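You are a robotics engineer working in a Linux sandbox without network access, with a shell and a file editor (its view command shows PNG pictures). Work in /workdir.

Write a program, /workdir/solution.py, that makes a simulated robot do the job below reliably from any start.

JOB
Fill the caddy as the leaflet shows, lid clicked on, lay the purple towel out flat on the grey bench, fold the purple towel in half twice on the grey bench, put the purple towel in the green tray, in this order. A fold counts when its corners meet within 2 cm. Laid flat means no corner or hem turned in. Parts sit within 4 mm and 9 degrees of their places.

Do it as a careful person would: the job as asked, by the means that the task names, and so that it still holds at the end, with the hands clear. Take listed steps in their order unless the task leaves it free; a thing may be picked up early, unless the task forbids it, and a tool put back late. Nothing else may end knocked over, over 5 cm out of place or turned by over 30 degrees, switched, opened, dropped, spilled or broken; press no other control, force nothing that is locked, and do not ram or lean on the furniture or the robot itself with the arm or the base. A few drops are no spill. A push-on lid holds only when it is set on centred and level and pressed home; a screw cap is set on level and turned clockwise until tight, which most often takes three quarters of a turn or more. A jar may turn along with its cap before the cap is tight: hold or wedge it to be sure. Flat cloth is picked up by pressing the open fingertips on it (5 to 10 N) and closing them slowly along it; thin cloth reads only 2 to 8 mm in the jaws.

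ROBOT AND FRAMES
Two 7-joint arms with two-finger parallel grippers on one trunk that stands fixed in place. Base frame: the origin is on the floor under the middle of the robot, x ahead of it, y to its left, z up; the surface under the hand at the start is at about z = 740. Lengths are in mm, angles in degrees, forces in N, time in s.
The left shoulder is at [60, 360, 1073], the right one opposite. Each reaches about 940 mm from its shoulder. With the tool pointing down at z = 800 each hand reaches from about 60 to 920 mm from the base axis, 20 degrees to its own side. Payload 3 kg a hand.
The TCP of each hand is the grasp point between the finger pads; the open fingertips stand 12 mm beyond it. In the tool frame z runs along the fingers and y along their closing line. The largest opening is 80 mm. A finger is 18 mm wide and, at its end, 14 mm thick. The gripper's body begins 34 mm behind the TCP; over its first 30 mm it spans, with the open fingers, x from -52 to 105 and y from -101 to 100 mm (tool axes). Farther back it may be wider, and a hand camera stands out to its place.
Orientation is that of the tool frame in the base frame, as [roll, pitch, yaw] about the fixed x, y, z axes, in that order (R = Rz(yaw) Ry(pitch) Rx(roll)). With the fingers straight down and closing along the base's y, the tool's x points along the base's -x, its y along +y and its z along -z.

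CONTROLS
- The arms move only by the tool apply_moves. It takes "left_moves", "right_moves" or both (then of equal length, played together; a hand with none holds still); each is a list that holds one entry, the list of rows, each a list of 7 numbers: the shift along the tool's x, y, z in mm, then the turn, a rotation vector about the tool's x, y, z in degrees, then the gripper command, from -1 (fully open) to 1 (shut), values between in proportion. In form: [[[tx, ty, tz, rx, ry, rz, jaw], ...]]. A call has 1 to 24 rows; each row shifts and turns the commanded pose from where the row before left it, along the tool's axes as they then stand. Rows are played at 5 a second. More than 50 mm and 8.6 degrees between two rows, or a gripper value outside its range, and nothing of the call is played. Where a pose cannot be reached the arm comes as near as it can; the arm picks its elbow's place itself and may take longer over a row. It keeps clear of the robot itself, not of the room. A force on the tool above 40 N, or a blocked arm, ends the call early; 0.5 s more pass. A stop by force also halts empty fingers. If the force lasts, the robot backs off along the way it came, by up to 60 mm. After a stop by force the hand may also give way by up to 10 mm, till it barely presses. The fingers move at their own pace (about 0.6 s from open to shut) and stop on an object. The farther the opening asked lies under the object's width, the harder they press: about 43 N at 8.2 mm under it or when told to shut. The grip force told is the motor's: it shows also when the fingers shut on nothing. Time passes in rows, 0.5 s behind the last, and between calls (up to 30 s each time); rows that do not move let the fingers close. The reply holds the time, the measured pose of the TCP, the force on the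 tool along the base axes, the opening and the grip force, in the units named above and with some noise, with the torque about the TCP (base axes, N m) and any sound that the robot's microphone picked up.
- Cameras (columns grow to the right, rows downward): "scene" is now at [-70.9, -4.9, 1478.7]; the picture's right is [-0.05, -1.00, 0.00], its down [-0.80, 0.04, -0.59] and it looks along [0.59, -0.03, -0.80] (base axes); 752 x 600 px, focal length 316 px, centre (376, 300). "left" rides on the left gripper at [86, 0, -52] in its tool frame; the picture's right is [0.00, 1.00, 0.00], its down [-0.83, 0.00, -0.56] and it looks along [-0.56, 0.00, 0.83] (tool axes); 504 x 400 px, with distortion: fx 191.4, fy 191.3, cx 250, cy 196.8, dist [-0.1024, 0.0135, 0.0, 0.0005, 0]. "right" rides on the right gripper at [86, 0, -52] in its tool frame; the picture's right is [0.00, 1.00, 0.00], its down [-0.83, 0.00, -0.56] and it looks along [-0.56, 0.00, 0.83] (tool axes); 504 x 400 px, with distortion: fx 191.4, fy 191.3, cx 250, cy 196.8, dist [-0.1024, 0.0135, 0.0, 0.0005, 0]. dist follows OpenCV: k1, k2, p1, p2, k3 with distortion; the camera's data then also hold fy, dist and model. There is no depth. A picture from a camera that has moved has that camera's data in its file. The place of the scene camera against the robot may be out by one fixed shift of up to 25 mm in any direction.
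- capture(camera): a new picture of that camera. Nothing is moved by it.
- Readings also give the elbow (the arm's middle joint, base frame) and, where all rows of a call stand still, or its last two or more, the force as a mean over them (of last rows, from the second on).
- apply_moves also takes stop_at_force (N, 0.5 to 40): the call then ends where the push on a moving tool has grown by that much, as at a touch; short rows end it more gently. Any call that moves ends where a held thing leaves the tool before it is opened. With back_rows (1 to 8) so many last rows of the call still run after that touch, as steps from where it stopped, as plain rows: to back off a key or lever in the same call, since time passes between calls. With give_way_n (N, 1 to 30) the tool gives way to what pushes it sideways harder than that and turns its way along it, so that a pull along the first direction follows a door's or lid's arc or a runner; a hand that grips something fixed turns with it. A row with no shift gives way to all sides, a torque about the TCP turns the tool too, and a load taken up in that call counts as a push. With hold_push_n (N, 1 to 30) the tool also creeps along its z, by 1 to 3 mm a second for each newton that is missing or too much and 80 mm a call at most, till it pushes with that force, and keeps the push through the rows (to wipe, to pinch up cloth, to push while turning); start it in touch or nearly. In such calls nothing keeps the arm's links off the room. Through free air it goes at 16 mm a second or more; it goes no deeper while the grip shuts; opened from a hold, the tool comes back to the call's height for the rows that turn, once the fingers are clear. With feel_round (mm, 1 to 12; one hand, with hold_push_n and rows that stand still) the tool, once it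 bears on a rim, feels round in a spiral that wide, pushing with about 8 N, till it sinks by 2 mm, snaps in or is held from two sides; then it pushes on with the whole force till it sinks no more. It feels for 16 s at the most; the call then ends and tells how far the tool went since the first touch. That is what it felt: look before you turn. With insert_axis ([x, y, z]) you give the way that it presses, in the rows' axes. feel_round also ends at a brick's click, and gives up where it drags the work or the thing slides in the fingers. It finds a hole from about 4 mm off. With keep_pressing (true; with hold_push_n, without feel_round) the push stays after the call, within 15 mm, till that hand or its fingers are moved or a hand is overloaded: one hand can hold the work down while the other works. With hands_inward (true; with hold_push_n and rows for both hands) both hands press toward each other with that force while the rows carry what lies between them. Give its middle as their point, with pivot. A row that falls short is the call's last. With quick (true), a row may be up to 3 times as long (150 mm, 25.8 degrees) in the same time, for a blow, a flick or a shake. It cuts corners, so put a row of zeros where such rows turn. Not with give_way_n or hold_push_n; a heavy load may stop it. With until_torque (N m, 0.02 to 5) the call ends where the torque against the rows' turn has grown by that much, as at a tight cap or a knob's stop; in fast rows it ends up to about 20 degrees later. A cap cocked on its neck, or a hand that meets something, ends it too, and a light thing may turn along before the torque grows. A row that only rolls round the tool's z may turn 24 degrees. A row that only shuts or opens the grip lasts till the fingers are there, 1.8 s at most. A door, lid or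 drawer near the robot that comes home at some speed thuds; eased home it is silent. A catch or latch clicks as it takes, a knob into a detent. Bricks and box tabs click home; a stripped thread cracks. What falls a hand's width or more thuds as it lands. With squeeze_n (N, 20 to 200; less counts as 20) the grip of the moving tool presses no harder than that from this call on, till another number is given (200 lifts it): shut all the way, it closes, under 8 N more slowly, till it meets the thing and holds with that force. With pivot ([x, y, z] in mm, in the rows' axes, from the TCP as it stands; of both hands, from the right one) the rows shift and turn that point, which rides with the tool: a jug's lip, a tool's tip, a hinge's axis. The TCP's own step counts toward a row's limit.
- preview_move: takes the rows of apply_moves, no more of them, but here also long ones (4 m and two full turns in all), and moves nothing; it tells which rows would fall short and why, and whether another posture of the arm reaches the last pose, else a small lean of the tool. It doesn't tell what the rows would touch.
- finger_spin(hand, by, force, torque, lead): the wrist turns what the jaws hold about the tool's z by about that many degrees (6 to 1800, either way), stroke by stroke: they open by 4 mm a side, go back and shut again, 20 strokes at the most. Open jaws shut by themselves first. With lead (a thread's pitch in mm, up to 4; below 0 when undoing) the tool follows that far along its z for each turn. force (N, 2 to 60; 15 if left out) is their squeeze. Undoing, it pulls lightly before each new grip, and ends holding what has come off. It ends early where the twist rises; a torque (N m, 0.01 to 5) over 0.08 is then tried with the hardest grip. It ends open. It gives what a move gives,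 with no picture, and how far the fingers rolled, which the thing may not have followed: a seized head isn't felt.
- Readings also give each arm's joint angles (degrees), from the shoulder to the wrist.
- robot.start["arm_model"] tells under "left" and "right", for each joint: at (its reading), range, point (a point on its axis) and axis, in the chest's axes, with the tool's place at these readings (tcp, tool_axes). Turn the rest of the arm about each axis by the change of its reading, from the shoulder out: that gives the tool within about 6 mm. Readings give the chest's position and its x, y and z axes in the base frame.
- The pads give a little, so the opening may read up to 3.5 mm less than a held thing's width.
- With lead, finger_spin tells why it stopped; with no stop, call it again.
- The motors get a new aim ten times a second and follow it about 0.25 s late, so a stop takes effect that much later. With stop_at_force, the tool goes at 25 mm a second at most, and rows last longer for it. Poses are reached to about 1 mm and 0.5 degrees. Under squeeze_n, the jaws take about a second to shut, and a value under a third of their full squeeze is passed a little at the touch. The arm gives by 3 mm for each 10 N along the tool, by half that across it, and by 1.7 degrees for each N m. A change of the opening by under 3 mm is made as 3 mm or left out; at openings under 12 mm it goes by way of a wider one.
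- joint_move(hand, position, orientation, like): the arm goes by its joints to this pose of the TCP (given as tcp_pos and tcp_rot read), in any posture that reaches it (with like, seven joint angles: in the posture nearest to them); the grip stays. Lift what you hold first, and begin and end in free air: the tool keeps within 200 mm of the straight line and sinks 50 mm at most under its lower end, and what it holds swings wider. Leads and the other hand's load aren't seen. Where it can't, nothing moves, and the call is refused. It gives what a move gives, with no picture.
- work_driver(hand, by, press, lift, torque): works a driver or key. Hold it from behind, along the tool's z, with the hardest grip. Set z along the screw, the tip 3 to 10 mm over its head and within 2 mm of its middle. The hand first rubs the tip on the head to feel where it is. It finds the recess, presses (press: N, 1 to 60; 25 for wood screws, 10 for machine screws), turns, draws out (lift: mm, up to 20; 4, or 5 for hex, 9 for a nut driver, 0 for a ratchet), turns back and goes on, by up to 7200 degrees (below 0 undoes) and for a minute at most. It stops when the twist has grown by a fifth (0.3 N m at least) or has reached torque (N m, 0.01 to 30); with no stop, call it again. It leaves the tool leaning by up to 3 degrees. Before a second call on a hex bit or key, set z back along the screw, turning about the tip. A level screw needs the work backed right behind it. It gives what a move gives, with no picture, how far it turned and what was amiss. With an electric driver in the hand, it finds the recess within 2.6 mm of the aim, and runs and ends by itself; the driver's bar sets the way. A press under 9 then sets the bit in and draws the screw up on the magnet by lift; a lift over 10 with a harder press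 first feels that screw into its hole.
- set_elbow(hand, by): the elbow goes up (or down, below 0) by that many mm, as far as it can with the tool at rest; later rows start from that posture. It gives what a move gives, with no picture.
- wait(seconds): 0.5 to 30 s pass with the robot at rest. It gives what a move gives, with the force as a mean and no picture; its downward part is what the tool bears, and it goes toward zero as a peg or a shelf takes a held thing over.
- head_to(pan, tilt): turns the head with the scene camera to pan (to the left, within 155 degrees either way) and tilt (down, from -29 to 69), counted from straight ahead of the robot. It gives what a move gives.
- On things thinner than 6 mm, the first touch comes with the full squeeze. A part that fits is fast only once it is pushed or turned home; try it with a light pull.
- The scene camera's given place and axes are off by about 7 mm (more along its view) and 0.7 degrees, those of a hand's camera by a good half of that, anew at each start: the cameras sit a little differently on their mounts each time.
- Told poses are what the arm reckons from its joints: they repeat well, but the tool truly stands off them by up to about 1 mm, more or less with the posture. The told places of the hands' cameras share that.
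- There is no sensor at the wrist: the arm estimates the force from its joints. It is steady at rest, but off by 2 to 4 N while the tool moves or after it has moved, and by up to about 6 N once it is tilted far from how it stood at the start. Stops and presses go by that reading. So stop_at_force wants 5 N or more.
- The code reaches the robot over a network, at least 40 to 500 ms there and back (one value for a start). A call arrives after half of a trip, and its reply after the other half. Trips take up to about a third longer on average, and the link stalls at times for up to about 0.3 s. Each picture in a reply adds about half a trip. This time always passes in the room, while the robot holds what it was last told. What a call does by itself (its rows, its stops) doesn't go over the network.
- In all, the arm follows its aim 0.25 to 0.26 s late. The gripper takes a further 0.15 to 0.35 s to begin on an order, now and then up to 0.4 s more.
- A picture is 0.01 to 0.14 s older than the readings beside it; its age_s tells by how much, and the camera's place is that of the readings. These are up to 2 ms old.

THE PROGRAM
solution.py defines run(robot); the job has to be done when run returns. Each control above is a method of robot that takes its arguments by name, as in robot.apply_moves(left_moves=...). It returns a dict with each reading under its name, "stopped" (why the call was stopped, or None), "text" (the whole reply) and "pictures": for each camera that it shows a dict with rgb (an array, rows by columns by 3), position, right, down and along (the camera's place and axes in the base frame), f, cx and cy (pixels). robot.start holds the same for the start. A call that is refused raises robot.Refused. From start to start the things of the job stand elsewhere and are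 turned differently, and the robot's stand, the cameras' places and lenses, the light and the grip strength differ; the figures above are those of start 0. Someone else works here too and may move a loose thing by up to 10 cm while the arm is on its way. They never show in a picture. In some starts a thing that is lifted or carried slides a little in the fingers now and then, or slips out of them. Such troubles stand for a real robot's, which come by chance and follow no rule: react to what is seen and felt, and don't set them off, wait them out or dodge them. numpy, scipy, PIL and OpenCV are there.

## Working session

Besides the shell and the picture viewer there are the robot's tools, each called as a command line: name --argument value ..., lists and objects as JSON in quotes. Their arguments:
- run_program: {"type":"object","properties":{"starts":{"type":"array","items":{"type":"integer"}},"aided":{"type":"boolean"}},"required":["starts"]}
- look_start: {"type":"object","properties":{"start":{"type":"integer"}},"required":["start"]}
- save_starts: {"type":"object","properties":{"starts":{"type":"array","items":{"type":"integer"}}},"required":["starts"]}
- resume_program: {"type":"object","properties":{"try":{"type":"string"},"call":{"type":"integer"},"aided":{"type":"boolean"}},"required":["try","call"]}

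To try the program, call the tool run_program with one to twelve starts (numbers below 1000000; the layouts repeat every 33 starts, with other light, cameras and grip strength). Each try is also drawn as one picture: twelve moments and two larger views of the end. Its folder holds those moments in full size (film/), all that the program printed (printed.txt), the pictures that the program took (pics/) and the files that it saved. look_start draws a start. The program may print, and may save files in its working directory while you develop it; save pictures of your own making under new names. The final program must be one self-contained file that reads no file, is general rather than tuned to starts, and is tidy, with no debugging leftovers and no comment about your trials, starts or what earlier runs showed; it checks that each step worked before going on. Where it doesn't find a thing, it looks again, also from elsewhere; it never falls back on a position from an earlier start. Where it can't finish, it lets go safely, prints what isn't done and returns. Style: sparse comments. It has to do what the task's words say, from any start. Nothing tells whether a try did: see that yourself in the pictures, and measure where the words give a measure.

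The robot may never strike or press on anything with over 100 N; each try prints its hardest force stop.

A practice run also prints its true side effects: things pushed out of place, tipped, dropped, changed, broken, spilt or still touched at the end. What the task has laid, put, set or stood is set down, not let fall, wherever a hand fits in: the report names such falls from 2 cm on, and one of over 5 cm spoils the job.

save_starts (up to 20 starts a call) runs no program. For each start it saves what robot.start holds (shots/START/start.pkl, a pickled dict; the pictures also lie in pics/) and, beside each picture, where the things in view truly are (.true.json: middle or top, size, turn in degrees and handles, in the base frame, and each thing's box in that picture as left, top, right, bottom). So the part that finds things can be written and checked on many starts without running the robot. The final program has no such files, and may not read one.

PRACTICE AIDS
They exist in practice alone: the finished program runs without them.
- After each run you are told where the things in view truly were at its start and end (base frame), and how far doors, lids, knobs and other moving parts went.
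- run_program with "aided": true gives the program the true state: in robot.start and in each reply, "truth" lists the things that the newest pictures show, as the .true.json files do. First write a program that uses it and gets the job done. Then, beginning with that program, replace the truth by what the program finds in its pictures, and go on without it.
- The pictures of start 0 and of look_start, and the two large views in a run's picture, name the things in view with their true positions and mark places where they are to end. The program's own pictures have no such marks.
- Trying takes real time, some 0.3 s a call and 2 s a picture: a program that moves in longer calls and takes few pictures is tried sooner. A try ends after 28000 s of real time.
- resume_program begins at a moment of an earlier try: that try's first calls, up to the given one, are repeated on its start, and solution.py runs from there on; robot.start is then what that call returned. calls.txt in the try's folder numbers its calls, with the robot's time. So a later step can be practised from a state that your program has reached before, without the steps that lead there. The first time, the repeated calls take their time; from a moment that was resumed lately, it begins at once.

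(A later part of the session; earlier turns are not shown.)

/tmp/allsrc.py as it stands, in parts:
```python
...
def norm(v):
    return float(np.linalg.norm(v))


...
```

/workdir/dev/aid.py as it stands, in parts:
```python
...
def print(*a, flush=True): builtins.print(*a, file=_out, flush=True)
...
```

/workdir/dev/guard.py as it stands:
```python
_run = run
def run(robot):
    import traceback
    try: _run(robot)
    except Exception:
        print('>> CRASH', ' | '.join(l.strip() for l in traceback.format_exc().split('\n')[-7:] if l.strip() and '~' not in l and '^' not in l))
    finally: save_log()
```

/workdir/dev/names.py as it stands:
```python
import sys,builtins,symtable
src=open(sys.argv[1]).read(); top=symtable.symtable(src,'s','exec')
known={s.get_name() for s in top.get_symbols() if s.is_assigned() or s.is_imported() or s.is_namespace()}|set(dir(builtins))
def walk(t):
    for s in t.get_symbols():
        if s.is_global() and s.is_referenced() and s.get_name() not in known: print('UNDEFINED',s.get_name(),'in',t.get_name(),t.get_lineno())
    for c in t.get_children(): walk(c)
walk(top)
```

run_program --starts '[2,35,68]' --aided true

```text
start 2: the program ran to its end; ended at 540 s after 233 calls; force stops 11, the hardest at 40 N; side effects: none; picture: runs/038_start2/film.png
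truly, at the start (base frame, mm): hand cream jar middle [453.0, -173.0, 765.0], turned -90.0 degrees; nail oil bottle middle [467.0, -333.0, 781.0], turned 31.0 degrees; sanding block middle [312.0, -219.0, 760.0], turned -17.0 degrees; nail file middle [316.0, -275.0, 805.0], turned -90.0 degrees; cuticle stick middle [317.0, -312.0, 805.0], turned -90.0 degrees; dotting pen middle [318.0, -352.0, 806.0], turned -90.0 degrees; dusting brush middle [399.0, -278.0, 787.0], turned -48.0 degrees; cream jar lid middle [388.0, -213.0, 754.0], turned -90.0 degrees; purple towel middle [444.0, 48.0, 754.0], its own corners [[460.0, 60.0, 743.0], [557.0, -28.0, 746.0], [390.0, -109.0, 743.0], [325.0, 146.0, 743.0]], 48% lying open; grey bench top [648.0, 52.0, 740.0], turned -90.0 degrees; green tray top [485.0, 397.0, 744.0], turned -112.0 degrees; wooden caddy middle [558.0, -253.0, 762.0], turned -90.0 degrees; caddy work board middle [453.0, -253.0, 755.0], turned -90.0 degrees; green tray middle [485.0, 397.0, 749.0], turned -112.0 degrees; laundry bin middle [800.0, -341.0, 770.0], turned -89.0 degrees; caddy leaflet middle [792.0, 26.0, 873.0], turned -79.0 degrees
truly, at the end (base frame, mm): hand cream jar middle [453.0, -173.0, 765.0], turned -90.0 degrees; nail oil bottle middle [467.0, -333.0, 781.0], turned 31.0 degrees; sanding block middle [312.0, -219.0, 760.0], turned -17.0 degrees; dusting brush middle [399.0, -278.0, 787.0], turned -48.0 degrees; cream jar lid middle [388.0, -213.0, 754.0], turned -90.0 degrees; purple towel middle [408.0, 29.0, 749.0], its own corners [[525.0, -5.0, 751.0], [436.0, -142.0, 752.0], [541.0, 20.0, 745.0], [372.0, 231.0, 748.0]], 49% lying open; grey bench top [648.0, 52.0, 740.0], turned -90.0 degrees; green tray top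 [485.0, 397.0, 744.0], turned -112.0 degrees; green tray middle [485.0, 397.0, 749.0], turned -112.0 degrees; caddy leaflet middle [792.0, 26.0, 873.0], turned -79.0 degrees; wooden caddy middle [558.0, -253.0, 762.0], turned -90.0 degrees; caddy work board middle [453.0, -253.0, 755.0], turned -90.0 degrees; laundry bin middle [800.0, -341.0, 770.0], turned -89.0 degrees

start 35: the program ran to its end; ended at 690 s after 260 calls; force stops 12, the hardest at 40 N; side effects: ct towel is still touched; picture: runs/038_start35/film.png
truly, at the start (base frame, mm): hand cream jar middle [453.0, -173.0, 765.0], turned -90.0 degrees; nail oil bottle middle [467.0, -333.0, 781.0], turned 31.0 degrees; sanding block middle [312.0, -219.0, 760.0], turned -17.0 degrees; nail file middle [316.0, -275.0, 805.0], turned -90.0 degrees; cuticle stick middle [317.0, -312.0, 805.0], turned -90.0 degrees; dotting pen middle [318.0, -352.0, 806.0], turned -90.0 degrees; dusting brush middle [399.0, -278.0, 787.0], turned -48.0 degrees; cream jar lid middle [388.0, -213.0, 754.0], turned -90.0 degrees; purple towel middle [444.0, 48.0, 754.0], its own corners [[460.0, 60.0, 743.0], [557.0, -28.0, 746.0], [390.0, -109.0, 743.0], [325.0, 146.0, 743.0]], 48% lying open; grey bench top [648.0, 52.0, 740.0], turned -90.0 degrees; green tray top [485.0, 397.0, 744.0], turned -112.0 degrees; wooden caddy middle [558.0, -253.0, 762.0], turned -90.0 degrees; caddy work board middle [453.0, -253.0, 755.0], turned -90.0 degrees; green tray middle [485.0, 397.0, 749.0], turned -112.0 degrees; laundry bin middle [800.0, -341.0, 770.0], turned -89.0 degrees; caddy leaflet middle [792.0, 26.0, 873.0], turned -79.0 degrees
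truly, at the end (base frame, mm): hand cream jar middle [456.0, -173.0, 765.0], turned -90.0 degrees; nail oil bottle middle [469.0, -333.0, 781.0], turned 31.0 degrees; sanding block middle [315.0, -218.0, 760.0], turned -17.0 degrees; nail file middle [317.0, -274.0, 805.0], turned -90.0 degrees; cuticle stick middle [318.0, -309.0, 805.0], turned -91.0 degrees; dotting pen middle [320.0, -351.0, 806.0], turned -90.0 degrees; dusting brush middle [401.0, -278.0, 787.0], turned -48.0 degrees; cream jar lid middle [391.0, -213.0, 754.0], turned -90.0 degrees; purple towel middle [499.0, 49.0, 748.0], its own corners [[557.0, 252.0, 747.0], [305.0, 142.0, 743.0], [440.0, -130.0, 746.0], [626.0, -47.0, 769.0]], 92% lying open; grey bench top [648.0, 52.0, 740.0], turned -90.0 degrees; green tray top [485.0, 397.0, 744.0], turned -112.0 degrees; caddy work board middle [456.0, -253.0, 755.0], turned -90.0 degrees; caddy leaflet middle [792.0, 26.0, 873.0], turned -79.0 degrees; wooden caddy middle [561.0, -254.0, 762.0], turned -90.0 degrees; laundry bin middle [800.0, -341.0, 770.0], turned -89.0 degrees

start 68: the program ran to its end; ended at 758 s after 270 calls; force stops 0; side effects: ct towel is still touched; picture: runs/038_start68/film.png
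truly, at the start (base frame, mm): hand cream jar middle [453.0, -173.0, 765.0], turned -90.0 degrees; nail oil bottle middle [467.0, -333.0, 781.0], turned 31.0 degrees; sanding block middle [312.0, -219.0, 760.0], turned -17.0 degrees; nail file middle [316.0, -275.0, 805.0], turned -90.0 degrees; cuticle stick middle [317.0, -312.0, 805.0], turned -90.0 degrees; dotting pen middle [318.0, -352.0, 806.0], turned -90.0 degrees; dusting brush middle [399.0, -278.0, 787.0], turned -48.0 degrees; cream jar lid middle [388.0, -213.0, 754.0], turned -90.0 degrees; purple towel middle [444.0, 48.0, 754.0], its own corners [[460.0, 60.0, 743.0], [557.0, -28.0, 746.0], [390.0, -109.0, 743.0], [325.0, 146.0, 743.0]], 48% lying open; grey bench top [648.0, 52.0, 740.0], turned -90.0 degrees; green tray top [485.0, 397.0, 744.0], turned -112.0 degrees; wooden caddy middle [558.0, -253.0, 762.0], turned -90.0 degrees; caddy leaflet middle [792.0, 26.0, 873.0], turned -79.0 degrees; laundry bin middle [800.0, -341.0, 770.0], turned -89.0 degrees; caddy work board middle [453.0, -253.0, 755.0], turned -90.0 degrees; green tray middle [485.0, 397.0, 749.0], turned -112.0 degrees
truly, at the end (base frame, mm): hand cream jar middle [453.0, -173.0, 765.0], turned -90.0 degrees; nail oil bottle middle [467.0, -333.0, 781.0], turned 31.0 degrees; sanding block middle [312.0, -219.0, 760.0], turned -17.0 degrees; nail file middle [316.0, -275.0, 805.0], turned -90.0 degrees; dusting brush middle [399.0, -278.0, 787.0], turned -48.0 degrees; cream jar lid middle [388.0, -213.0, 754.0], turned -90.0 degrees; purple towel middle [440.0, 59.0, 749.0], its own corners [[582.0, 216.0, 743.0], [618.0, -60.0, 743.0], [330.0, -87.0, 770.0], [297.0, 174.0, 758.0]], 91% lying open; grey bench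 top [648.0, 52.0, 740.0], turned -90.0 degrees; green tray top [485.0, 397.0, 744.0], turned -112.0 degrees; caddy work board middle [453.0, -253.0, 755.0], turned -90.0 degrees; wooden caddy middle [558.0, -253.0, 762.0], turned -90.0 degrees; green tray middle [485.0, 397.0, 749.0], turned -112.0 degrees
```

```bash
cd /workdir; cat runs/038*/out.txt | cut -c1-200; cat > dev/an1.py <<'E'
import json,glob,sys,numpy as np
D=[dict(json.loads(l),run=f.split('/')[-2]) for p in sys.argv[1].split(',') for f in sorted(glob.glob('/workdir/runs/%s*/data.jsonl'%p)) for l in open(f)]
ii=lambda a: str(np.round(a).astype(int).tolist()).replace(' ','')
if 'p' in sys.argv[2]:
  for h in (0,1):
    print('LR'[h])
    for d in sorted([d for d in D if d['kind']=='pinch'],key=lambda d:(d['o'][h],d['a'][h])):
        print('o%d a%d b%d f%d g%.1f %s'%(d['o'][h],d['a'][h],d['b'][h],d['force'],d['gaps'][h],ii(d['local'][h])),end=' | ')
    print()
if 'l' in sys.argv[2]:
  for d in D:
    if d['kind']=='slip': print(d)
    if d['kind']=='lay':
        c=np.array(d['after']); n=lambda i,j:np.linalg.norm(c[i,:2]-c[j,:2])
        print(d['run'][-2:],'a',ii(d['a']),'o',ii(d['o']),'st%d h%d l%d sw%d op%d'%(d['stretch'],d['height'],d['lean'],d['sweep'],d['opening']),'L',ii(c[3]),'R',ii(c[2]),'sides %.0f %.0f hem %.0f top %.0f'%(n(0,3),n(1,2),n(2,3),d['top']))
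E
python3 dev/an1.py 038 pl
```

```text
first 2.9 3.8
first 3.1 4.3
first 6.0 4.1
L
o40 a10 b11 f10 g2.4 [7,0,5] | o40 a10 b9 f10 g2.7 [2,0,-1] | o40 a10 b26 f7 g3.8 [17,-1,37] | o40 a10 b11 f7 g3.9 [12,-1,14] | o40 a11 b9 f10 g4.5 [2,6,38] | o40 a12 b11 f7 g4.3 [11,-1,14] | o40 a13 b18 f7 g2.9 [10,0,-6] | o40 a14 b22 f10 g3.6 [21,-2,8] | o40 a14 b22 f7 g3.9 [19,0,15] | o40 a15 b20 f7 g4.5 [19,0,13] | o40 a15 b19 f10 g4.1 [18,-1,13] | o40 a17 b24 f10 g4.0 [19,-1,12] | o40 a17 b9 f10 g4.2 [8,-1,13] | o40 a18 b20 f10 g4.2 [19,0,12] | o40 a19 b25 f7 g4.3 [34,2,12] | o40 a19 b15 f10 g5.4 [16,-1,14] | o40 a20 b13 f10 g5.0 [12,-2,14] | o40 a21 b25 f10 g3.5 [24,-11,23] | o40 a21 b10 f10 g4.3 [10,-1,14] | o40 a22 b22 f10 g5.0 [13,-10,30] | o40 a22 b27 f10 g3.5 [28,-2,22] | o40 a23 b15 f7 g2.7 [15,4,26] | o40 a23 b24 f10 g6.2 [22,-9,17] | o40 a23 b16 f7 g2.6 [13,-2,27] | o40 a23 b11 f10 g3.6 [2,-13,27] | o40 a24 b22 f10 g3.4 [21,-3,27] | o40 a26 b10 f7 g0.0 [11,-19,37] | o40 a26 b10 f7 g2.7 [0,-14,29] | o40 a26 b22 f7 g4.1 [15,-10,27] | o40 a27 b16 f7 g4.6 [12,-6,24] | o40 a27 b9 f10 g0.0 [-6,-16,42] | o40 a27 b8 f7 g0.0 [10,-19,37] | o40 a27 b20 f10 g3.9 [14,-12,27] | o40 a27 b19 f7 g4.2 [14,-10,27] | o40 a27 b27 f10 g4.1 [20,-14,25] | o40 a28 b24 f10 g5.0 [21,-6,31] | o40 a29 b21 f7 g4.2 [14,-14,24] | o40 a29 b13 f7 g4.1 [7,-8,27] | o50 a16 b8 f7 g4.3 [5,-1,11] | o50 a17 b19 f7 g4.5 [15,0,1] | o50 a18 b9 f10 g4.1 [9,-1,12] | o50 a20 b25 f10 g4.2 [22,-3,8] | o50 a20 b27 f7 g6.9 [23,-7,12] | o50 a21 b20 f7 g2.6 [15,0,28] | o50 a21 b17 f10 g4.3 [12,-1,-2] | o50 a23 b22 f10 g2.9 [19,2,28] | o50 a24 b9 f10 g4.3 [7,-1,12] | o50 a26 b12 f10 g4.3 [12,-2,13] | o50 a26 b11 f7 g5.0 [8,-6,27] | o50 a29 b16 f7 g3.2 [-1,-11,42] | o50 a29 b16 f10 g4.8 [13,-6,29] | o50 a29 b21 f7 g4.6 [17,-4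,29] | o50 a31 b10 f10 g4.8 [5,5,42] | o50 a31 b10 f10 g4.3 [10,-8,29] | o50 a34 b16 f7 g3.8 [16,-6,30] | o50 a34 b22 f10 g4.0 [21,-4,42] | o50 a34 b16 f7 g6.2 [20,-12,28] | o60 a20 b14 f10 g3.4 [8,-1,3] | o60 a20 b12 f10 g4.3 [9,0,11] | o60 a21 b18 f7 g6.0 [16,-1,10] | o60 a23 b16 f10 g2.7 [13,3,27] | o60 a24 b18 f7 g4.8 [17,-2,15] | o60 a24 b13 f7 g4.3 [12,-1,2] | o60 a25 b8 f7 g5.0 [6,-1,12] | o60 a25 b25 f7 g12.5 [23,-4,14] | o60 a27 b26 f10 g3.5 [55,3,20] | o60 a27 b25 f10 g13.0 [24,-6,12] | o60 a28 b15 f7 g7.0 [0,-2,15] | o60 a28 b21 f7 g6.9 [19,-2,12] | o60 a29 b27 f7 g6.2 [24,-8,14] | o60 a30 b11 f7 g4.5 [11,-6,29] | o60 a30 b15 f7 g10.6 [16,-3,13] | o60 a31 b20 f7 g6.9 [19,-3,16] | o60 a32 b27 f10 g8.3 [22,-10,28] | o60 a35 b10 f7 g4.3 [11,-12,28] | o60 a37 b25 f7 g0.0 [24,-5,39] | o60 a37 b8 f7 g5.0 [7,-12,35] | o60 a37 b22 f7 g5.0 [13,-13,28] | 
R
o40 a10 b23 f10 g2.8 [18,0,2] | o40 a12 b19 f10 g3.6 [18,0,12] | o40 a13 b8 f7 g4.2 [6,0,14] | o40 a13 b16 f7 g4.5 [14,0,11] | o40 a13 b8 f7 g0.0 [-4,28,42] | o40 a13 b10 f7 g5.0 [0,1,12] | o40 a13 b16 f10 g5.2 [15,-1,9] | o40 a14 b15 f7 g5.0 [16,1,12] | o40 a15 b10 f10 g0.0 [2,23,40] | o40 a15 b23 f10 g0.0 [23,19,40] | o40 a15 b23 f7 g0.0 [22,17,40] | o40 a15 b12 f10 g4.9 [11,1,12] | o40 a17 b23 f10 g0.0 [15,31,41] | o40 a17 b9 f7 g0.0 [4,14,34] | o40 a18 b24 f10 g0.0 [22,22,40] | o40 a18 b11 f10 g4.6 [11,1,13] | o40 a19 b26 f10 g4.8 [22,4,9] | o40 a20 b12 f10 g4.2 [10,1,40] | o40 a20 b26 f7 g0.0 [25,23,40] | o40 a20 b17 f10 g4.5 [16,0,12] | o40 a21 b26 f7 g4.1 [24,2,14] | o40 a22 b21 f7 g2.9 [20,1,14] | o40 a23 b15 f7 g0.0 [6,48,41] | o40 a24 b20 f7 g0.0 [15,40,42] | o40 a26 b22 f7 g4.3 [10,-4,41] | o40 a26 b25 f7 g0.0 [23,26,40] | o40 a26 b13 f10 g2.7 [-7,10,37] | o40 a27 b20 f7 g0.0 [11,46,42] | o40 a27 b22 f7 g3.9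 [23,2,14] | o40 a27 b23 f7 g4.3 [24,2,14] | o40 a28 b8 f10 g4.9 [5,5,30] | o40 a28 b24 f7 g3.9 [19,3,15] | o40 a29 b21 f7 g4.1 [20,10,27] | o40 a29 b17 f10 g4.1 [12,10,27] | o40 a30 b15 f10 g4.3 [14,8,30] | o50 a16 b17 f10 g4.1 [15,1,12] | o50 a17 b13 f10 g0.0 [14,-4,39] | o50 a17 b25 f10 g0.0 [24,20,40] | o50 a17 b11 f7 g4.1 [9,6,45] | o50 a17 b21 f7 g4.1 [19,1,12] | o50 a18 b11 f7 g4.2 [11,1,12] | o50 a19 b27 f10 g0.0 [29,21,39] | o50 a21 b26 f10 g4.5 [25,3,12] | o50 a23 b24 f10 g4.2 [20,1,12] | o50 a24 b11 f7 g4.2 [9,0,13] | o50 a25 b14 f7 g0.0 [3,57,39] | o50 a28 b21 f7 g4.2 [19,8,24] | o50 a28 b22 f7 g4.6 [22,5,22] | o50 a30 b27 f10 g7.6 [28,13,29] | o50 a32 b18 f10 g4.5 [17,8,28] | o50 a33 b22 f7 g8.2 [15,8,30] | o50 a33 b20 f10 g4.2 [20,5,29] | o50 a33 b12 f7 g4.2 [11,6,30] | o50 a34 b8 f10 g0.0 [3,19,36] | o50 a34 b10 f7 g4.2 [9,4,30] | o60 a20 b8 f10 g4.0 [4,8,40] | o60 a20 b13 f7 g0.0 [10,-7,38] | o60 a21 b12 f7 g0.0 [14,-6,38] | o60 a21 b21 f10 g7.7 [18,2,10] | o60 a21 b20 f7 g0.0 [8,41,42] | o60 a22 b12 f7 g0.0 [12,1,39] | o60 a24 b19 f10 g6.2 [10,1,14] | o60 a25 b23 f7 g11.5 [16,6,11] | o60 a28 b25 f10 g5.0 [17,13,40] | o60 a28 b10 f10 g0.0 [-4,54,41] | o60 a30 b11 f7 g6.4 [12,1,-2] | o60 a30 b19 f7 g6.9 [18,1,14] | o60 a30 b21 f10 g6.9 [20,2,13] | o60 a31 b21 f10 g0.0 [20,33,39] | o60 a31 b13 f7 g7.1 [4,1,13] | o60 a32 b23 f7 g7.4 [21,1,15] | o60 a34 b21 f10 g0.0 [20,36,40] | o60 a34 b25 f7 g4.2 [20,7,28] | o60 a35 b10 f10 g0.0 [2,39,40] | o60 a35 b18 f7 g4.8 [19,1,14] | o60 a36 b10 f10 g4.5 [3,5,29] | o60 a37 b25 f7 g5.0 [25,4,26] | o60 a40 b12 f10 g4.5 [11,7,30] | 
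t2 a [17,21] o [40,50] st-2 h36 l10 sw0 op60 L [2,146,3] R [-20,-118,3] sides 335 333 hem 265 top 10
t2 a [29,28] o [40,50] st-6 h36 l10 sw0 op45 L [5,148,3] R [23,-127,3] sides 331 300 hem 276 top 26
t2 a [34,32] o [50,60] st-6 h36 l25 sw24 op45 L [-36,121,3] R [-9,-133,10] sides 334 285 hem 255 top 38
t2 a [27,33] o [40,50] st-6 h36 l25 sw24 op60 L [-17,132,3] R [-11,-130,3] sides 329 270 hem 262 top 22
t2 a [19,26] o [40,40] st-6 h45 l10 sw0 op60 L [-12,150,3] R [20,-115,4] sides 334 247 hem 267 top 22
t2 a [20,20] o [50,40] st-2 h36 l18 sw24 op60 L [-23,133,3] R [22,-128,3] sides 337 169 hem 265 top 27
t2 a [19,20] o [40,60] st-2 h45 l25 sw24 op60 L [-28,126,3] R [54,-121,3] sides 334 139 hem 260 top 34
t2 a [22,28] o [40,60] st-6 h36 l25 sw24 op45 L [3,140,3] R [165,-18,5] sides 260 181 hem 226 top 34
35 a [20,18] o [40,40] st-2 h36 l18 sw0 op60 L [3,140,3] R [-6,-129,3] sides 336 328 hem 269 top 7
35 a [25,28] o [60,50] st2 h36 l10 sw24 op45 L [-12,133,3] R [-15,-134,3] sides 336 336 hem 267 top 7
35 a [29,30] o [50,40] st-6 h36 l25 sw0 op60 L [-17,135,3] R [-14,-138,3] sides 336 333 hem 273 top 7
35 a [23,12] o [40,40] st-2 h36 l10 sw0 op45 L [9,142,3] R [17,-124,7] sides 294 298 hem 266 top 13
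35 a [21,32] o [40,50] st-6 h45 l25 sw0 op45 L [-4,134,3] R [-18,-134,3] sides 337 333 hem 268 top 9
35 a [27,21] o [40,60] st-2 h45 l25 sw0 op60 L [-12,132,3] R [-15,-137,7] sides 337 333 hem 269 top 8
35 a [25,30] o [60,60] st-6 h36 l25 sw24 op60 L [-26,134,3] R [-22,-137,4] sides 337 336 hem 271 top 8
35 a [12,25] o [40,60] st2 h36 l25 sw24 op45 L [-11,135,3] R [-17,-133,4] sides 338 336 hem 268 top 7
35 a [28,30] o [40,50] st-6 h36 l25 sw24 op60 L [-16,142,3] R [-33,-127,3] sides 337 309 hem 270 top 22
35 a [17,17] o [50,50] st-2 h45 l25 sw0 op60 L [15,140,4] R [-20,-130,3] sides 336 335 hem 272 top 6
35 a [30,13] o [60,40] st-2 h36 l10 sw0 op60 L [16,135,3] R [5,-138,3] sides 306 336 hem 273 top 22
35 a [21,30] o [60,60] st-2 h45 l25 sw0 op45 L [-14,129,4] R [-24,-145,3] sides 302 327 hem 274 top 25
35 a [32,20] o [60,40] st2 h36 l10 sw24 op60 L [-17,129,3] R [-8,-136,3] sides 290 338 hem 265 top 35
35 a [31,19] o [50,40] st-6 h45 l10 sw0 op60 L [57,127,3] R [2,-137,3] sides 230 337 hem 270 top 29
35 a [11,15] o [40,40] st-2 h45 l25 sw0 op60 L [82,113,3] R [-2,-141,3] sides 166 334 hem 268 top 19
35 a [10,13] o [40,40] st-6 h45 l10 sw0 op60 L [179,62,3] R [5,-141,12] sides 113 329 hem 267 top 36
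35 a [37,37] o [60,60] st-2 h45 l25 sw0 op45 L [280,-115,6] R [4,-142,3] sides 332 326 hem 277 top 14
68 a [23,24] o [40,40] st-2 h36 l10 sw24 op60 L [-7,139,3] R [-13,-127,3] sides 335 334 hem 266 top 7
68 a [24,24] o [50,60] st2 h36 l10 sw0 op60 L [-2,133,3] R [-7,-136,3] sides 336 330 hem 269 top 11
68 a [24,35] o [60,60] st-6 h36 l10 sw24 op45 L [-18,139,3] R [-28,-127,3] sides 333 334 hem 266 top 9
68 a [29,34] o [50,50] st2 h45 l18 sw0 op60 L [-17,137,4] R [-15,-136,3] sides 336 334 hem 273 top 7
68 a [26,13] o [40,40] st-6 h36 l18 sw0 op45 L [-11,128,3] R [5,-137,3] sides 301 295 hem 265 top 14
68 a [30,18] o [60,50] st2 h36 l18 sw24 op45 L [-18,132,3] R [-1,-137,3] sides 336 334 hem 270 top 7
68 a [27,29] o [40,40] st-6 h45 l25 sw24 op60 L [-16,139,3] R [-21,-130,4] sides 335 337 hem 269 top 8
68 a [29,27] o [60,40] st-2 h36 l18 sw0 op45 L [-15,136,3] R [2,-134,3] sides 334 335 hem 271 top 8
68 a [17,33] o [40,50] st-6 h36 l18 sw0 op45 L [5,139,3] R [-15,-130,3] sides 298 301 hem 270 top 11
68 a [31,33] o [60,50] st-6 h45 l18 sw24 op45 L [-25,140,3] R [-24,-131,3] sides 332 337 hem 271 top 6
68 a [18,16] o [50,50] st-6 h45 l25 sw0 op45 L [-4,134,3] R [-1,-138,3] sides 302 300 hem 272 top 10
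68 a [14,30] o [40,60] st-6 h36 l18 sw0 op60 L [6,138,3] R [-11,-131,3] sides 336 331 hem 270 top 8
68 a [31,40] o [50,60] st-2 h45 l10 sw0 op45 L [-18,137,3] R [-28,-134,4] sides 335 335 hem 271 top 7
68 a [27,29] o [40,40] st-2 h45 l10 sw0 op60 L [-14,134,3] R [-11,-138,4] sides 336 331 hem 272 top 8
68 a [18,23] o [40,50] st2 h45 l10 sw0 op60 L [-6,129,3] R [0,-141,3] sides 302 299 hem 270 top 11
68 a [14,21] o [40,40] st-6 h45 l10 sw0 op45 L [6,142,3] R [0,-129,3] sides 296 303 hem 271 top 10
68 a [20,13] o [60,40] st-6 h36 l10 sw0 op60 L [-13,131,3] R [25,-136,10] sides 297 299 hem 270 top 10
68 a [28,27] o [60,40] st-2 h45 l18 sw24 op45 L [-23,131,3] R [-12,-136,3] sides 336 332 hem 267 top 8
68 a [10,24] o [40,50] st-2 h45 l25 sw0 op45 L [-3,132,3] R [-17,-136,3] sides 337 332 hem 268 top 7
68 a [21,36] o [50,60] st-2 h45 l10 sw24 op60 L [-12,142,3] R [-15,-126,3] sides 336 337 hem 268 top 6
68 a [16,34] o [50,60] st2 h45 l18 sw0 op60 L [8,149,3] R [-17,-114,3] sides 331 335 hem 264 top 7
68 a [24,14] o [60,40] st-2 h36 l10 sw24 op60 L [-15,128,3] R [14,-140,3] sides 334 335 hem 270 top 9
```

```bash
cd /workdir; ls; wc -l src/*.py dev/*.py; cat mk.sh; cat res.sh
```

```text
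__pycache__
dev
mk.sh
pics
res.sh
runs
shots
solution.py
src
start0
tab.py
truth.pkl
   219 src/10_core.py
   104 src/20_rig.py
   201 src/30_view.py
   152 src/40_room.py
    57 src/45_search.py
    75 src/50_parts.py
   407 src/60_filling.py
   331 src/70_towel.py
    46 dev/aid.py
    15 dev/an1.py
    22 dev/c0.py
    92 dev/c1.py
    57 dev/cal1.py
    14 dev/cam.py
    17 dev/col.py
     9 dev/col2.py
    24 dev/e1.py
    50 dev/e2.py
    22 dev/e3.py
    25 dev/e4.py
    11 dev/f1.py
    11 dev/felt.py
    21 dev/g1.py
     7 dev/guard.py
    24 dev/h1.py
    44 dev/hooks.py
    11 dev/k1.py
    14 dev/k2.py
    17 dev/kin.py
    26 dev/l1.py
    51 dev/lab.py
    12 dev/last.py
    57 dev/lib0.py
    90 dev/lib1.py
    30 dev/mock.py
    12 dev/mont.py
     8 dev/names.py
    25 dev/off.py
    22 dev/ov1.py
     9 dev/ov2.py
    31 dev/p1.py
    19 dev/p2.py
    14 dev/pv.py
    16 dev/q1.py
    13 dev/q2.py
     9 dev/sh2.py
    36 dev/shapes.py
    22 dev/show.py
    23 dev/t1.py
    34 dev/t2.py
    24 dev/t3.py
    33 dev/t4.py
    36 dev/t5.py
    47 dev/th.py
   107 dev/tw.py
    83 dev/tw2.py
    18 dev/v1.py
     8 dev/v2.py
    47 dev/v3.py
    24 dev/v4.py
     8 dev/v5.py
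    15 dev/v6.py
    14 dev/v7.py
    10 dev/v8.py
     3 dev/w1.py
    10 dev/w2.py
    20 dev/w3.py
    20 dev/w4.py
  3185 total
#!/bin/bash
cd /workdir; fs=""; for f in "$@"; do fs="$fs dev/$f.py"; done; cat src/*.py dev/aid.py $fs dev/guard.py > solution.py; python3 dev/names.py solution.py && echo built; ls runs | tail -1
#!/bin/bash
cd /workdir; date +%T; for r in ${1//,/ }; do for d in runs/${r}*; do echo "== $d"; grep -hE 'TOWEL|STOP|VAR|!|OFFS|>>|REFUSED' $d/out.txt | grep -vE "${SKIP:-MOUNT}" | cut -c1-210; grep -A12 Traceback $d/printed.txt; done; done; cd dev; [ -n "$2" ] && python3 pv.py "$@"
```

```bash
cd /workdir; cat src/10_core.py src/20_rig.py
```

```text
"""Fills the manicure caddy, then spreads, folds and puts away the purple towel. Lengths in mm, angles in degrees."""
import functools
import itertools

import cv2
import numpy as np
from scipy import ndimage
from scipy.spatial import ConvexHull
from scipy.spatial.transform import Rotation

BENCH = 740.0
UP = np.array([0.0, 0.0, 1.0])
TIP = 12.0


class Trouble(Exception):
    """A step cannot be finished."""


def say(*words):
    print(*words, flush=True)


# ---------------------------------------------------------------- geometry

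def vec(*parts):
    return np.concatenate(parts, axis=None).astype(float)


def norm(v):
    return float(np.linalg.norm(v))


def unit(v):
    v = np.asarray(v, float)
    return v / max(norm(v), 1e-9)


def across(v):
    return np.array([-v[1], v[0]])


def heading(v):
    return float(np.degrees(np.arctan2(v[1], v[0])))


def toward(angle):
    return np.array([np.cos(np.radians(angle)), np.sin(np.radians(angle))])


def wrap(angle, period=360.0):
    return (angle + period / 2) % period - period / 2


def turn(rotvec):
    return cv2.Rodrigues(np.radians(np.asarray(rotvec, float)))[0]


def turn_of(R):
    sine = np.array([R[2, 1] - R[1, 2], R[0, 2] - R[2, 0], R[1, 0] - R[0, 1]]) / 2
    cosine = (np.trace(R) - 1) / 2
    if cosine < -0.9:
        return Rotation.from_matrix(R).as_rotvec(degrees=True)
    return np.degrees(np.arctan2(norm(sine), cosine)) * unit(sine)


def yawed(angle):
    return turn([0, 0, angle])


def down(yaw, pitch=0.0, roll=0.0):
    """Tool pointing down with its camera looking towards yaw; pitch lifts the camera's side."""
    return yawed(yaw) @ np.diag([-1.0, 1.0, -1.0]) @ turn([0, pitch, 0]) @ turn([roll, 0, 0])


class Pose:
    def __init__(self, p, R=None):
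        self.p = np.array(p, float)
        self.R = np.eye(3) if R is None else np.array(R, float)

    def __mul__(self, other):
        return Pose(self.p + self.R @ other.p, self.R @ other.R)

    def __call__(self, points):
        return np.asarray(points, float) @ self.R.T + self.p

    def inv(self):
        return Pose(-self.R.T @ self.p, self.R.T)

    def shifted(self, by):
        return Pose(self.p + by, self.R)

    def at_height(self, z):
        return Pose(vec(self.p[:2], z), self.R)

    def nudged(self, step):
        return Pose(self.p + step[:3], turn(step[3:]) @ self.R)

    def offset_to(self, other):
        return vec(other.p - self.p, turn_of(other.R @ self.R.T))

    def steps_to(self, other, n):
        whole = self.offset_to(other)
        return [self.nudged(whole * (i + 1) / n) for i in range(n)]

    def count_to(self, other, mm, degrees):
        whole = self.offset_to(other)
        return int(max(1, np.ceil(norm(whole[:3]) / mm), np.ceil(norm(whole[3:]) / degrees)))

    @property
    def tilt(self):
        return float(np.degrees(np.arccos(np.clip(self.R[2, 2], -1, 1))))


def ring(radius, z, count=32):
    angles = np.arange(count) * 2 * np.pi / count
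    return np.c_[radius * np.cos(angles), radius * np.sin(angles), np.full(count, z)]


def lathe(*profile):
    return np.vstack([ring(radius, z) for z, radius in profile])


def cuboid(half_x, half_y, *levels):
    return np.array([[x, y, z] for z in levels for x, y in ((half_x, half_y), (-half_x, half_y), (-half_x, -half_y), (half_x, -half_y))], float)


def lattice(*spans, step=7.0):
    axes = [np.linspace(low, high, int(np.ceil(abs(high - low) / step)) + 1) for low, high in spans]
    return np.stack(np.meshgrid(*axes), -1).reshape(-1, len(spans))


def hull_order(points):
    return cv2.convexHull(np.ascontiguousarray(points[:, :2], np.float32), returnPoints=False)[:, 0]


# ---------------------------------------------------------------- arms

class Chain:
    """Kinematics of one arm, for choosing postures and foreseeing where its elbow goes."""

    def __init__(self, model, chest):
        self.zero = np.array(model["at"], float)
        self.limits = np.array(model["range"], float)
        self.points = np.array(model["point"], float) + chest
        self.axes = np.array([unit(a) for a in model["axis"]])
        self.tool = Pose(np.array(model["tcp"]) + chest, Rotation.from_matrix(np.array(model["tool_axes"]).T).as_matrix())
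        self.shoulder = self.points[0]
        self.side = np.sign(self.shoulder[1])

    def forward(self, q):
        R, t = np.eye(3), np.zeros(3)
        points, axes = np.empty((7, 3)), np.empty((7, 3))
        for i in range(7):
            points[i], axes[i] = R @ self.points[i] + t, R @ self.axes[i]
            step = turn(axes[i] * (q[i] - self.zero[i]))
            R, t = step @ R, step @ (t - points[i]) + points[i]
        return Pose(t, R) * self.tool, points, axes

    def converge(self, q, goal, inward=None, rounds=2):
        """Smallest joint change to a pose; with inward, the elbow also stands that far in from the arm's plane."""
        q = np.array(q, float)
        side = vec(-self.side * across(unit(goal.p[:2] - self.shoulder[:2])), 0)
        for _ in range(rounds):
            tool, points, axes = self.forward(q)
            error = tool.offset_to(goal)
            jacobian = np.vstack([np.radians(np.cross(axes, tool.p - points).T), axes.T])
            if inward is not None:
                row = np.radians(np.cross(axes, points[3] - points) @ side) * (np.arange(7) < 3)
                jacobian = np.vstack([jacobian, row])
                error = vec(error, inward - (points[3] - self.shoulder) @ side)
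            if norm(error) < 0.05:
                break
            step = jacobian.T @ np.linalg.solve(jacobian @ jacobian.T + 1e-3 * np.eye(len(error)), error)
            q += step * min(1.0, 25 / np.abs(step).max())
        return q, norm(error)

    def posture(self, goal, inward):
        reach = goal.p[:2] - self.shoulder[:2]
        bearing = heading(reach)
        facing = heading(np.cross(goal.R[:, 1], UP))
        lean = np.clip((norm(reach) - 450) / 5, -30, 50)
        swing = np.degrees(np.arcsin(min(inward / 330, 1)))
        sense = np.sign(self.axes[0, 2])
        roll = (-self.side * -1 * (facing - bearing) + 209) % 360 - 209
        first = np.degrees(np.arctan2(swing, lean)) if swing else 0.0
        seeds = [[sense * bearing, lean, 0, 130, 0, 45, roll]]
        if swing:
            fold = wrap(first, 180)
            seeds.insert(0, [sense * bearing + fold, np.hypot(lean, swing) * (1 if abs(first) <= 90 else -1), -fold, 130, 0, 45, roll])
        found = []
        for seed in seeds:
            q, error = self.converge(seed, goal, inward, 14)
            q[6] = (q[6] + 225) % 360 - 225
            if error < 0.5 and self.slack(q) > 0:
                found.append(q)
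        return max(found, key=self.slack) if found else None

    def slack(self, q):
        return float(np.minimum(q - self.limits[:, 0], self.limits[:, 1] - q).min())

    def follow(self, q, poses):
        """The postures passed through on straight moves to these poses; None where that fails."""
        here, passed = self.forward(q)[0], [np.array(q, float)]
        for pose in poses:
            for step in here.steps_to(pose, here.count_to(pose, 40, 15)):
                q, error = self.converge(q, step, rounds=3)
                if error > 3:
                    return None
                passed.append(q)
            here = pose
        return passed

    def outermost(self, q):
        """The least y that the arm's links take up."""
        _, points, axes = self.forward(q)
        elbow = points[3, 1] - 75 * abs(axes[3, 1]) - 60
        wrist = points[4, 1] - 70 * abs(axes[5, 1]) - 55
        return min(elbow, wrist, points[6, 1] - 60)


class Hand:
    def __init__(self, rig, name):
        self.rig, self.name = rig, name
        self.chain = rig.chains[name]
        self.aim = self.pose
        self.opening = 80.0 if self.gap > 78 else self.gap if self.grip < 5 else 0.0
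        self.mount = np.zeros(6)
        self.load = np.empty((0, 3))

    def reading(self, key):
        return np.array(self.rig.state[f"{self.name}_{key}"], float)

    @property
    def pose(self):
        return Pose(self.reading("tcp_pos"), Rotation.from_euler("xyz", self.reading("tcp_rot"), degrees=True).as_matrix())

    @property
    def yaw(self):
        return heading(np.cross(self.aim.R[:, 1], UP))

    @property
    def gap(self):
        return float(self.reading("finger_gap"))

    @property
    def grip(self):
        return float(self.reading("grasp_force"))

    @property
    def force(self):
        return self.reading("wrist_force")

    @property
    def joints(self):
        return self.reading("joint angles")

    def move(self, *stations, **options):
        return self.rig.move({self: stations}, **options)

    def jaws(self, *openings, **options):
        return self.rig.move({self: [(self.aim, opening) for opening in openings]}, **options)

    def settle(self, goal, within=0.6):
        """Works off what friction in the joints leaves of a move."""
        for _ in range(4):
            error = self.pose.offset_to(goal)
            if norm(error[:2]) < within and abs(error[2]) < 2 * within and norm(error[3:]) < within:
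                break
            self.move(self.aim.nudged(0.6 * error))

    def look(self):
        return View(self.rig.call("capture", camera=self.name)["pictures"][self.name], self, self.pose, self.gap)

    def swing(self, goal, like):
        rotation = Rotation.from_matrix(goal.R).as_euler("xyz", degrees=True)
        try:
            reply = self.rig.call("joint_move", hand=self.name, position=goal.p.tolist(), orientation=rotation.tolist(), like=like.tolist())
        except self.rig.robot.Refused:
            return None
        self.aim = self.pose if reply["stopped"] else goal
        return reply


class Rig:
    def __init__(self, robot):
        self.robot, self.state = robot, robot.start
        chest = np.array(self.state["chest position"], float)
        self.chains = {name: Chain(self.state["arm_model"][name], chest) for name in ("left", "right")}
        self.left, self.right = Hand(self, "left"), Hand(self, "right")

    def call(self, control, **arguments):
        reply = getattr(self.robot, control)(**arguments)
        if "left_tcp_pos" in reply:
            self.state = reply
        return reply

    def move(self, ways, mm=45.0, degrees=8.0, **options):
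        """Leads hands through stations in step; a station is a pose, or a pose and an opening."""
        plans = {hand: [(hand.aim, hand.opening)] for hand in ways}
        for stations in zip(*ways.values()):
            goals = [s if isinstance(s, tuple) else (s, plans[hand][-1][1]) for hand, s in zip(ways, stations)]
            count = max(plans[hand][-1][0].count_to(goal[0], mm, degrees) for hand, goal in zip(ways, goals))
            for plan, (pose, opening) in zip(plans.values(), goals):
                plan += zip(plan[-1][0].steps_to(pose, count), np.linspace(plan[-1][1], opening, count + 1)[1:])
        heard = ""
        for first in range(0, len(plan) - 1, 24):
            rows = {}
            for hand, plan in plans.items():
                part = plan[first:first + 25]
                steps = [(before.inv() * after, opening) for (before, _), (after, opening) in zip(part, part[1:])]
                rows[f"{hand.name}_moves"] = [[vec(s.p, turn_of(s.R), np.clip(1 - opening / 40, -1, 1)).round(4).tolist() for s, opening in steps]]
                hand.aim, hand.opening = part[-1]
            reply = self.call("apply_moves", **rows, **options)
            heard += reply["text"]
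            for hand in ways:
                if reply["stopped"]:
                    hand.aim = hand.pose
                elif "hold_push_n" in options:
                    hand.aim = Pose(hand.pose([0, 0, 0.3 * options["hold_push_n"]]), hand.aim.R)
            if reply["stopped"]:
                break
        return dict(reply, text=heard)
```

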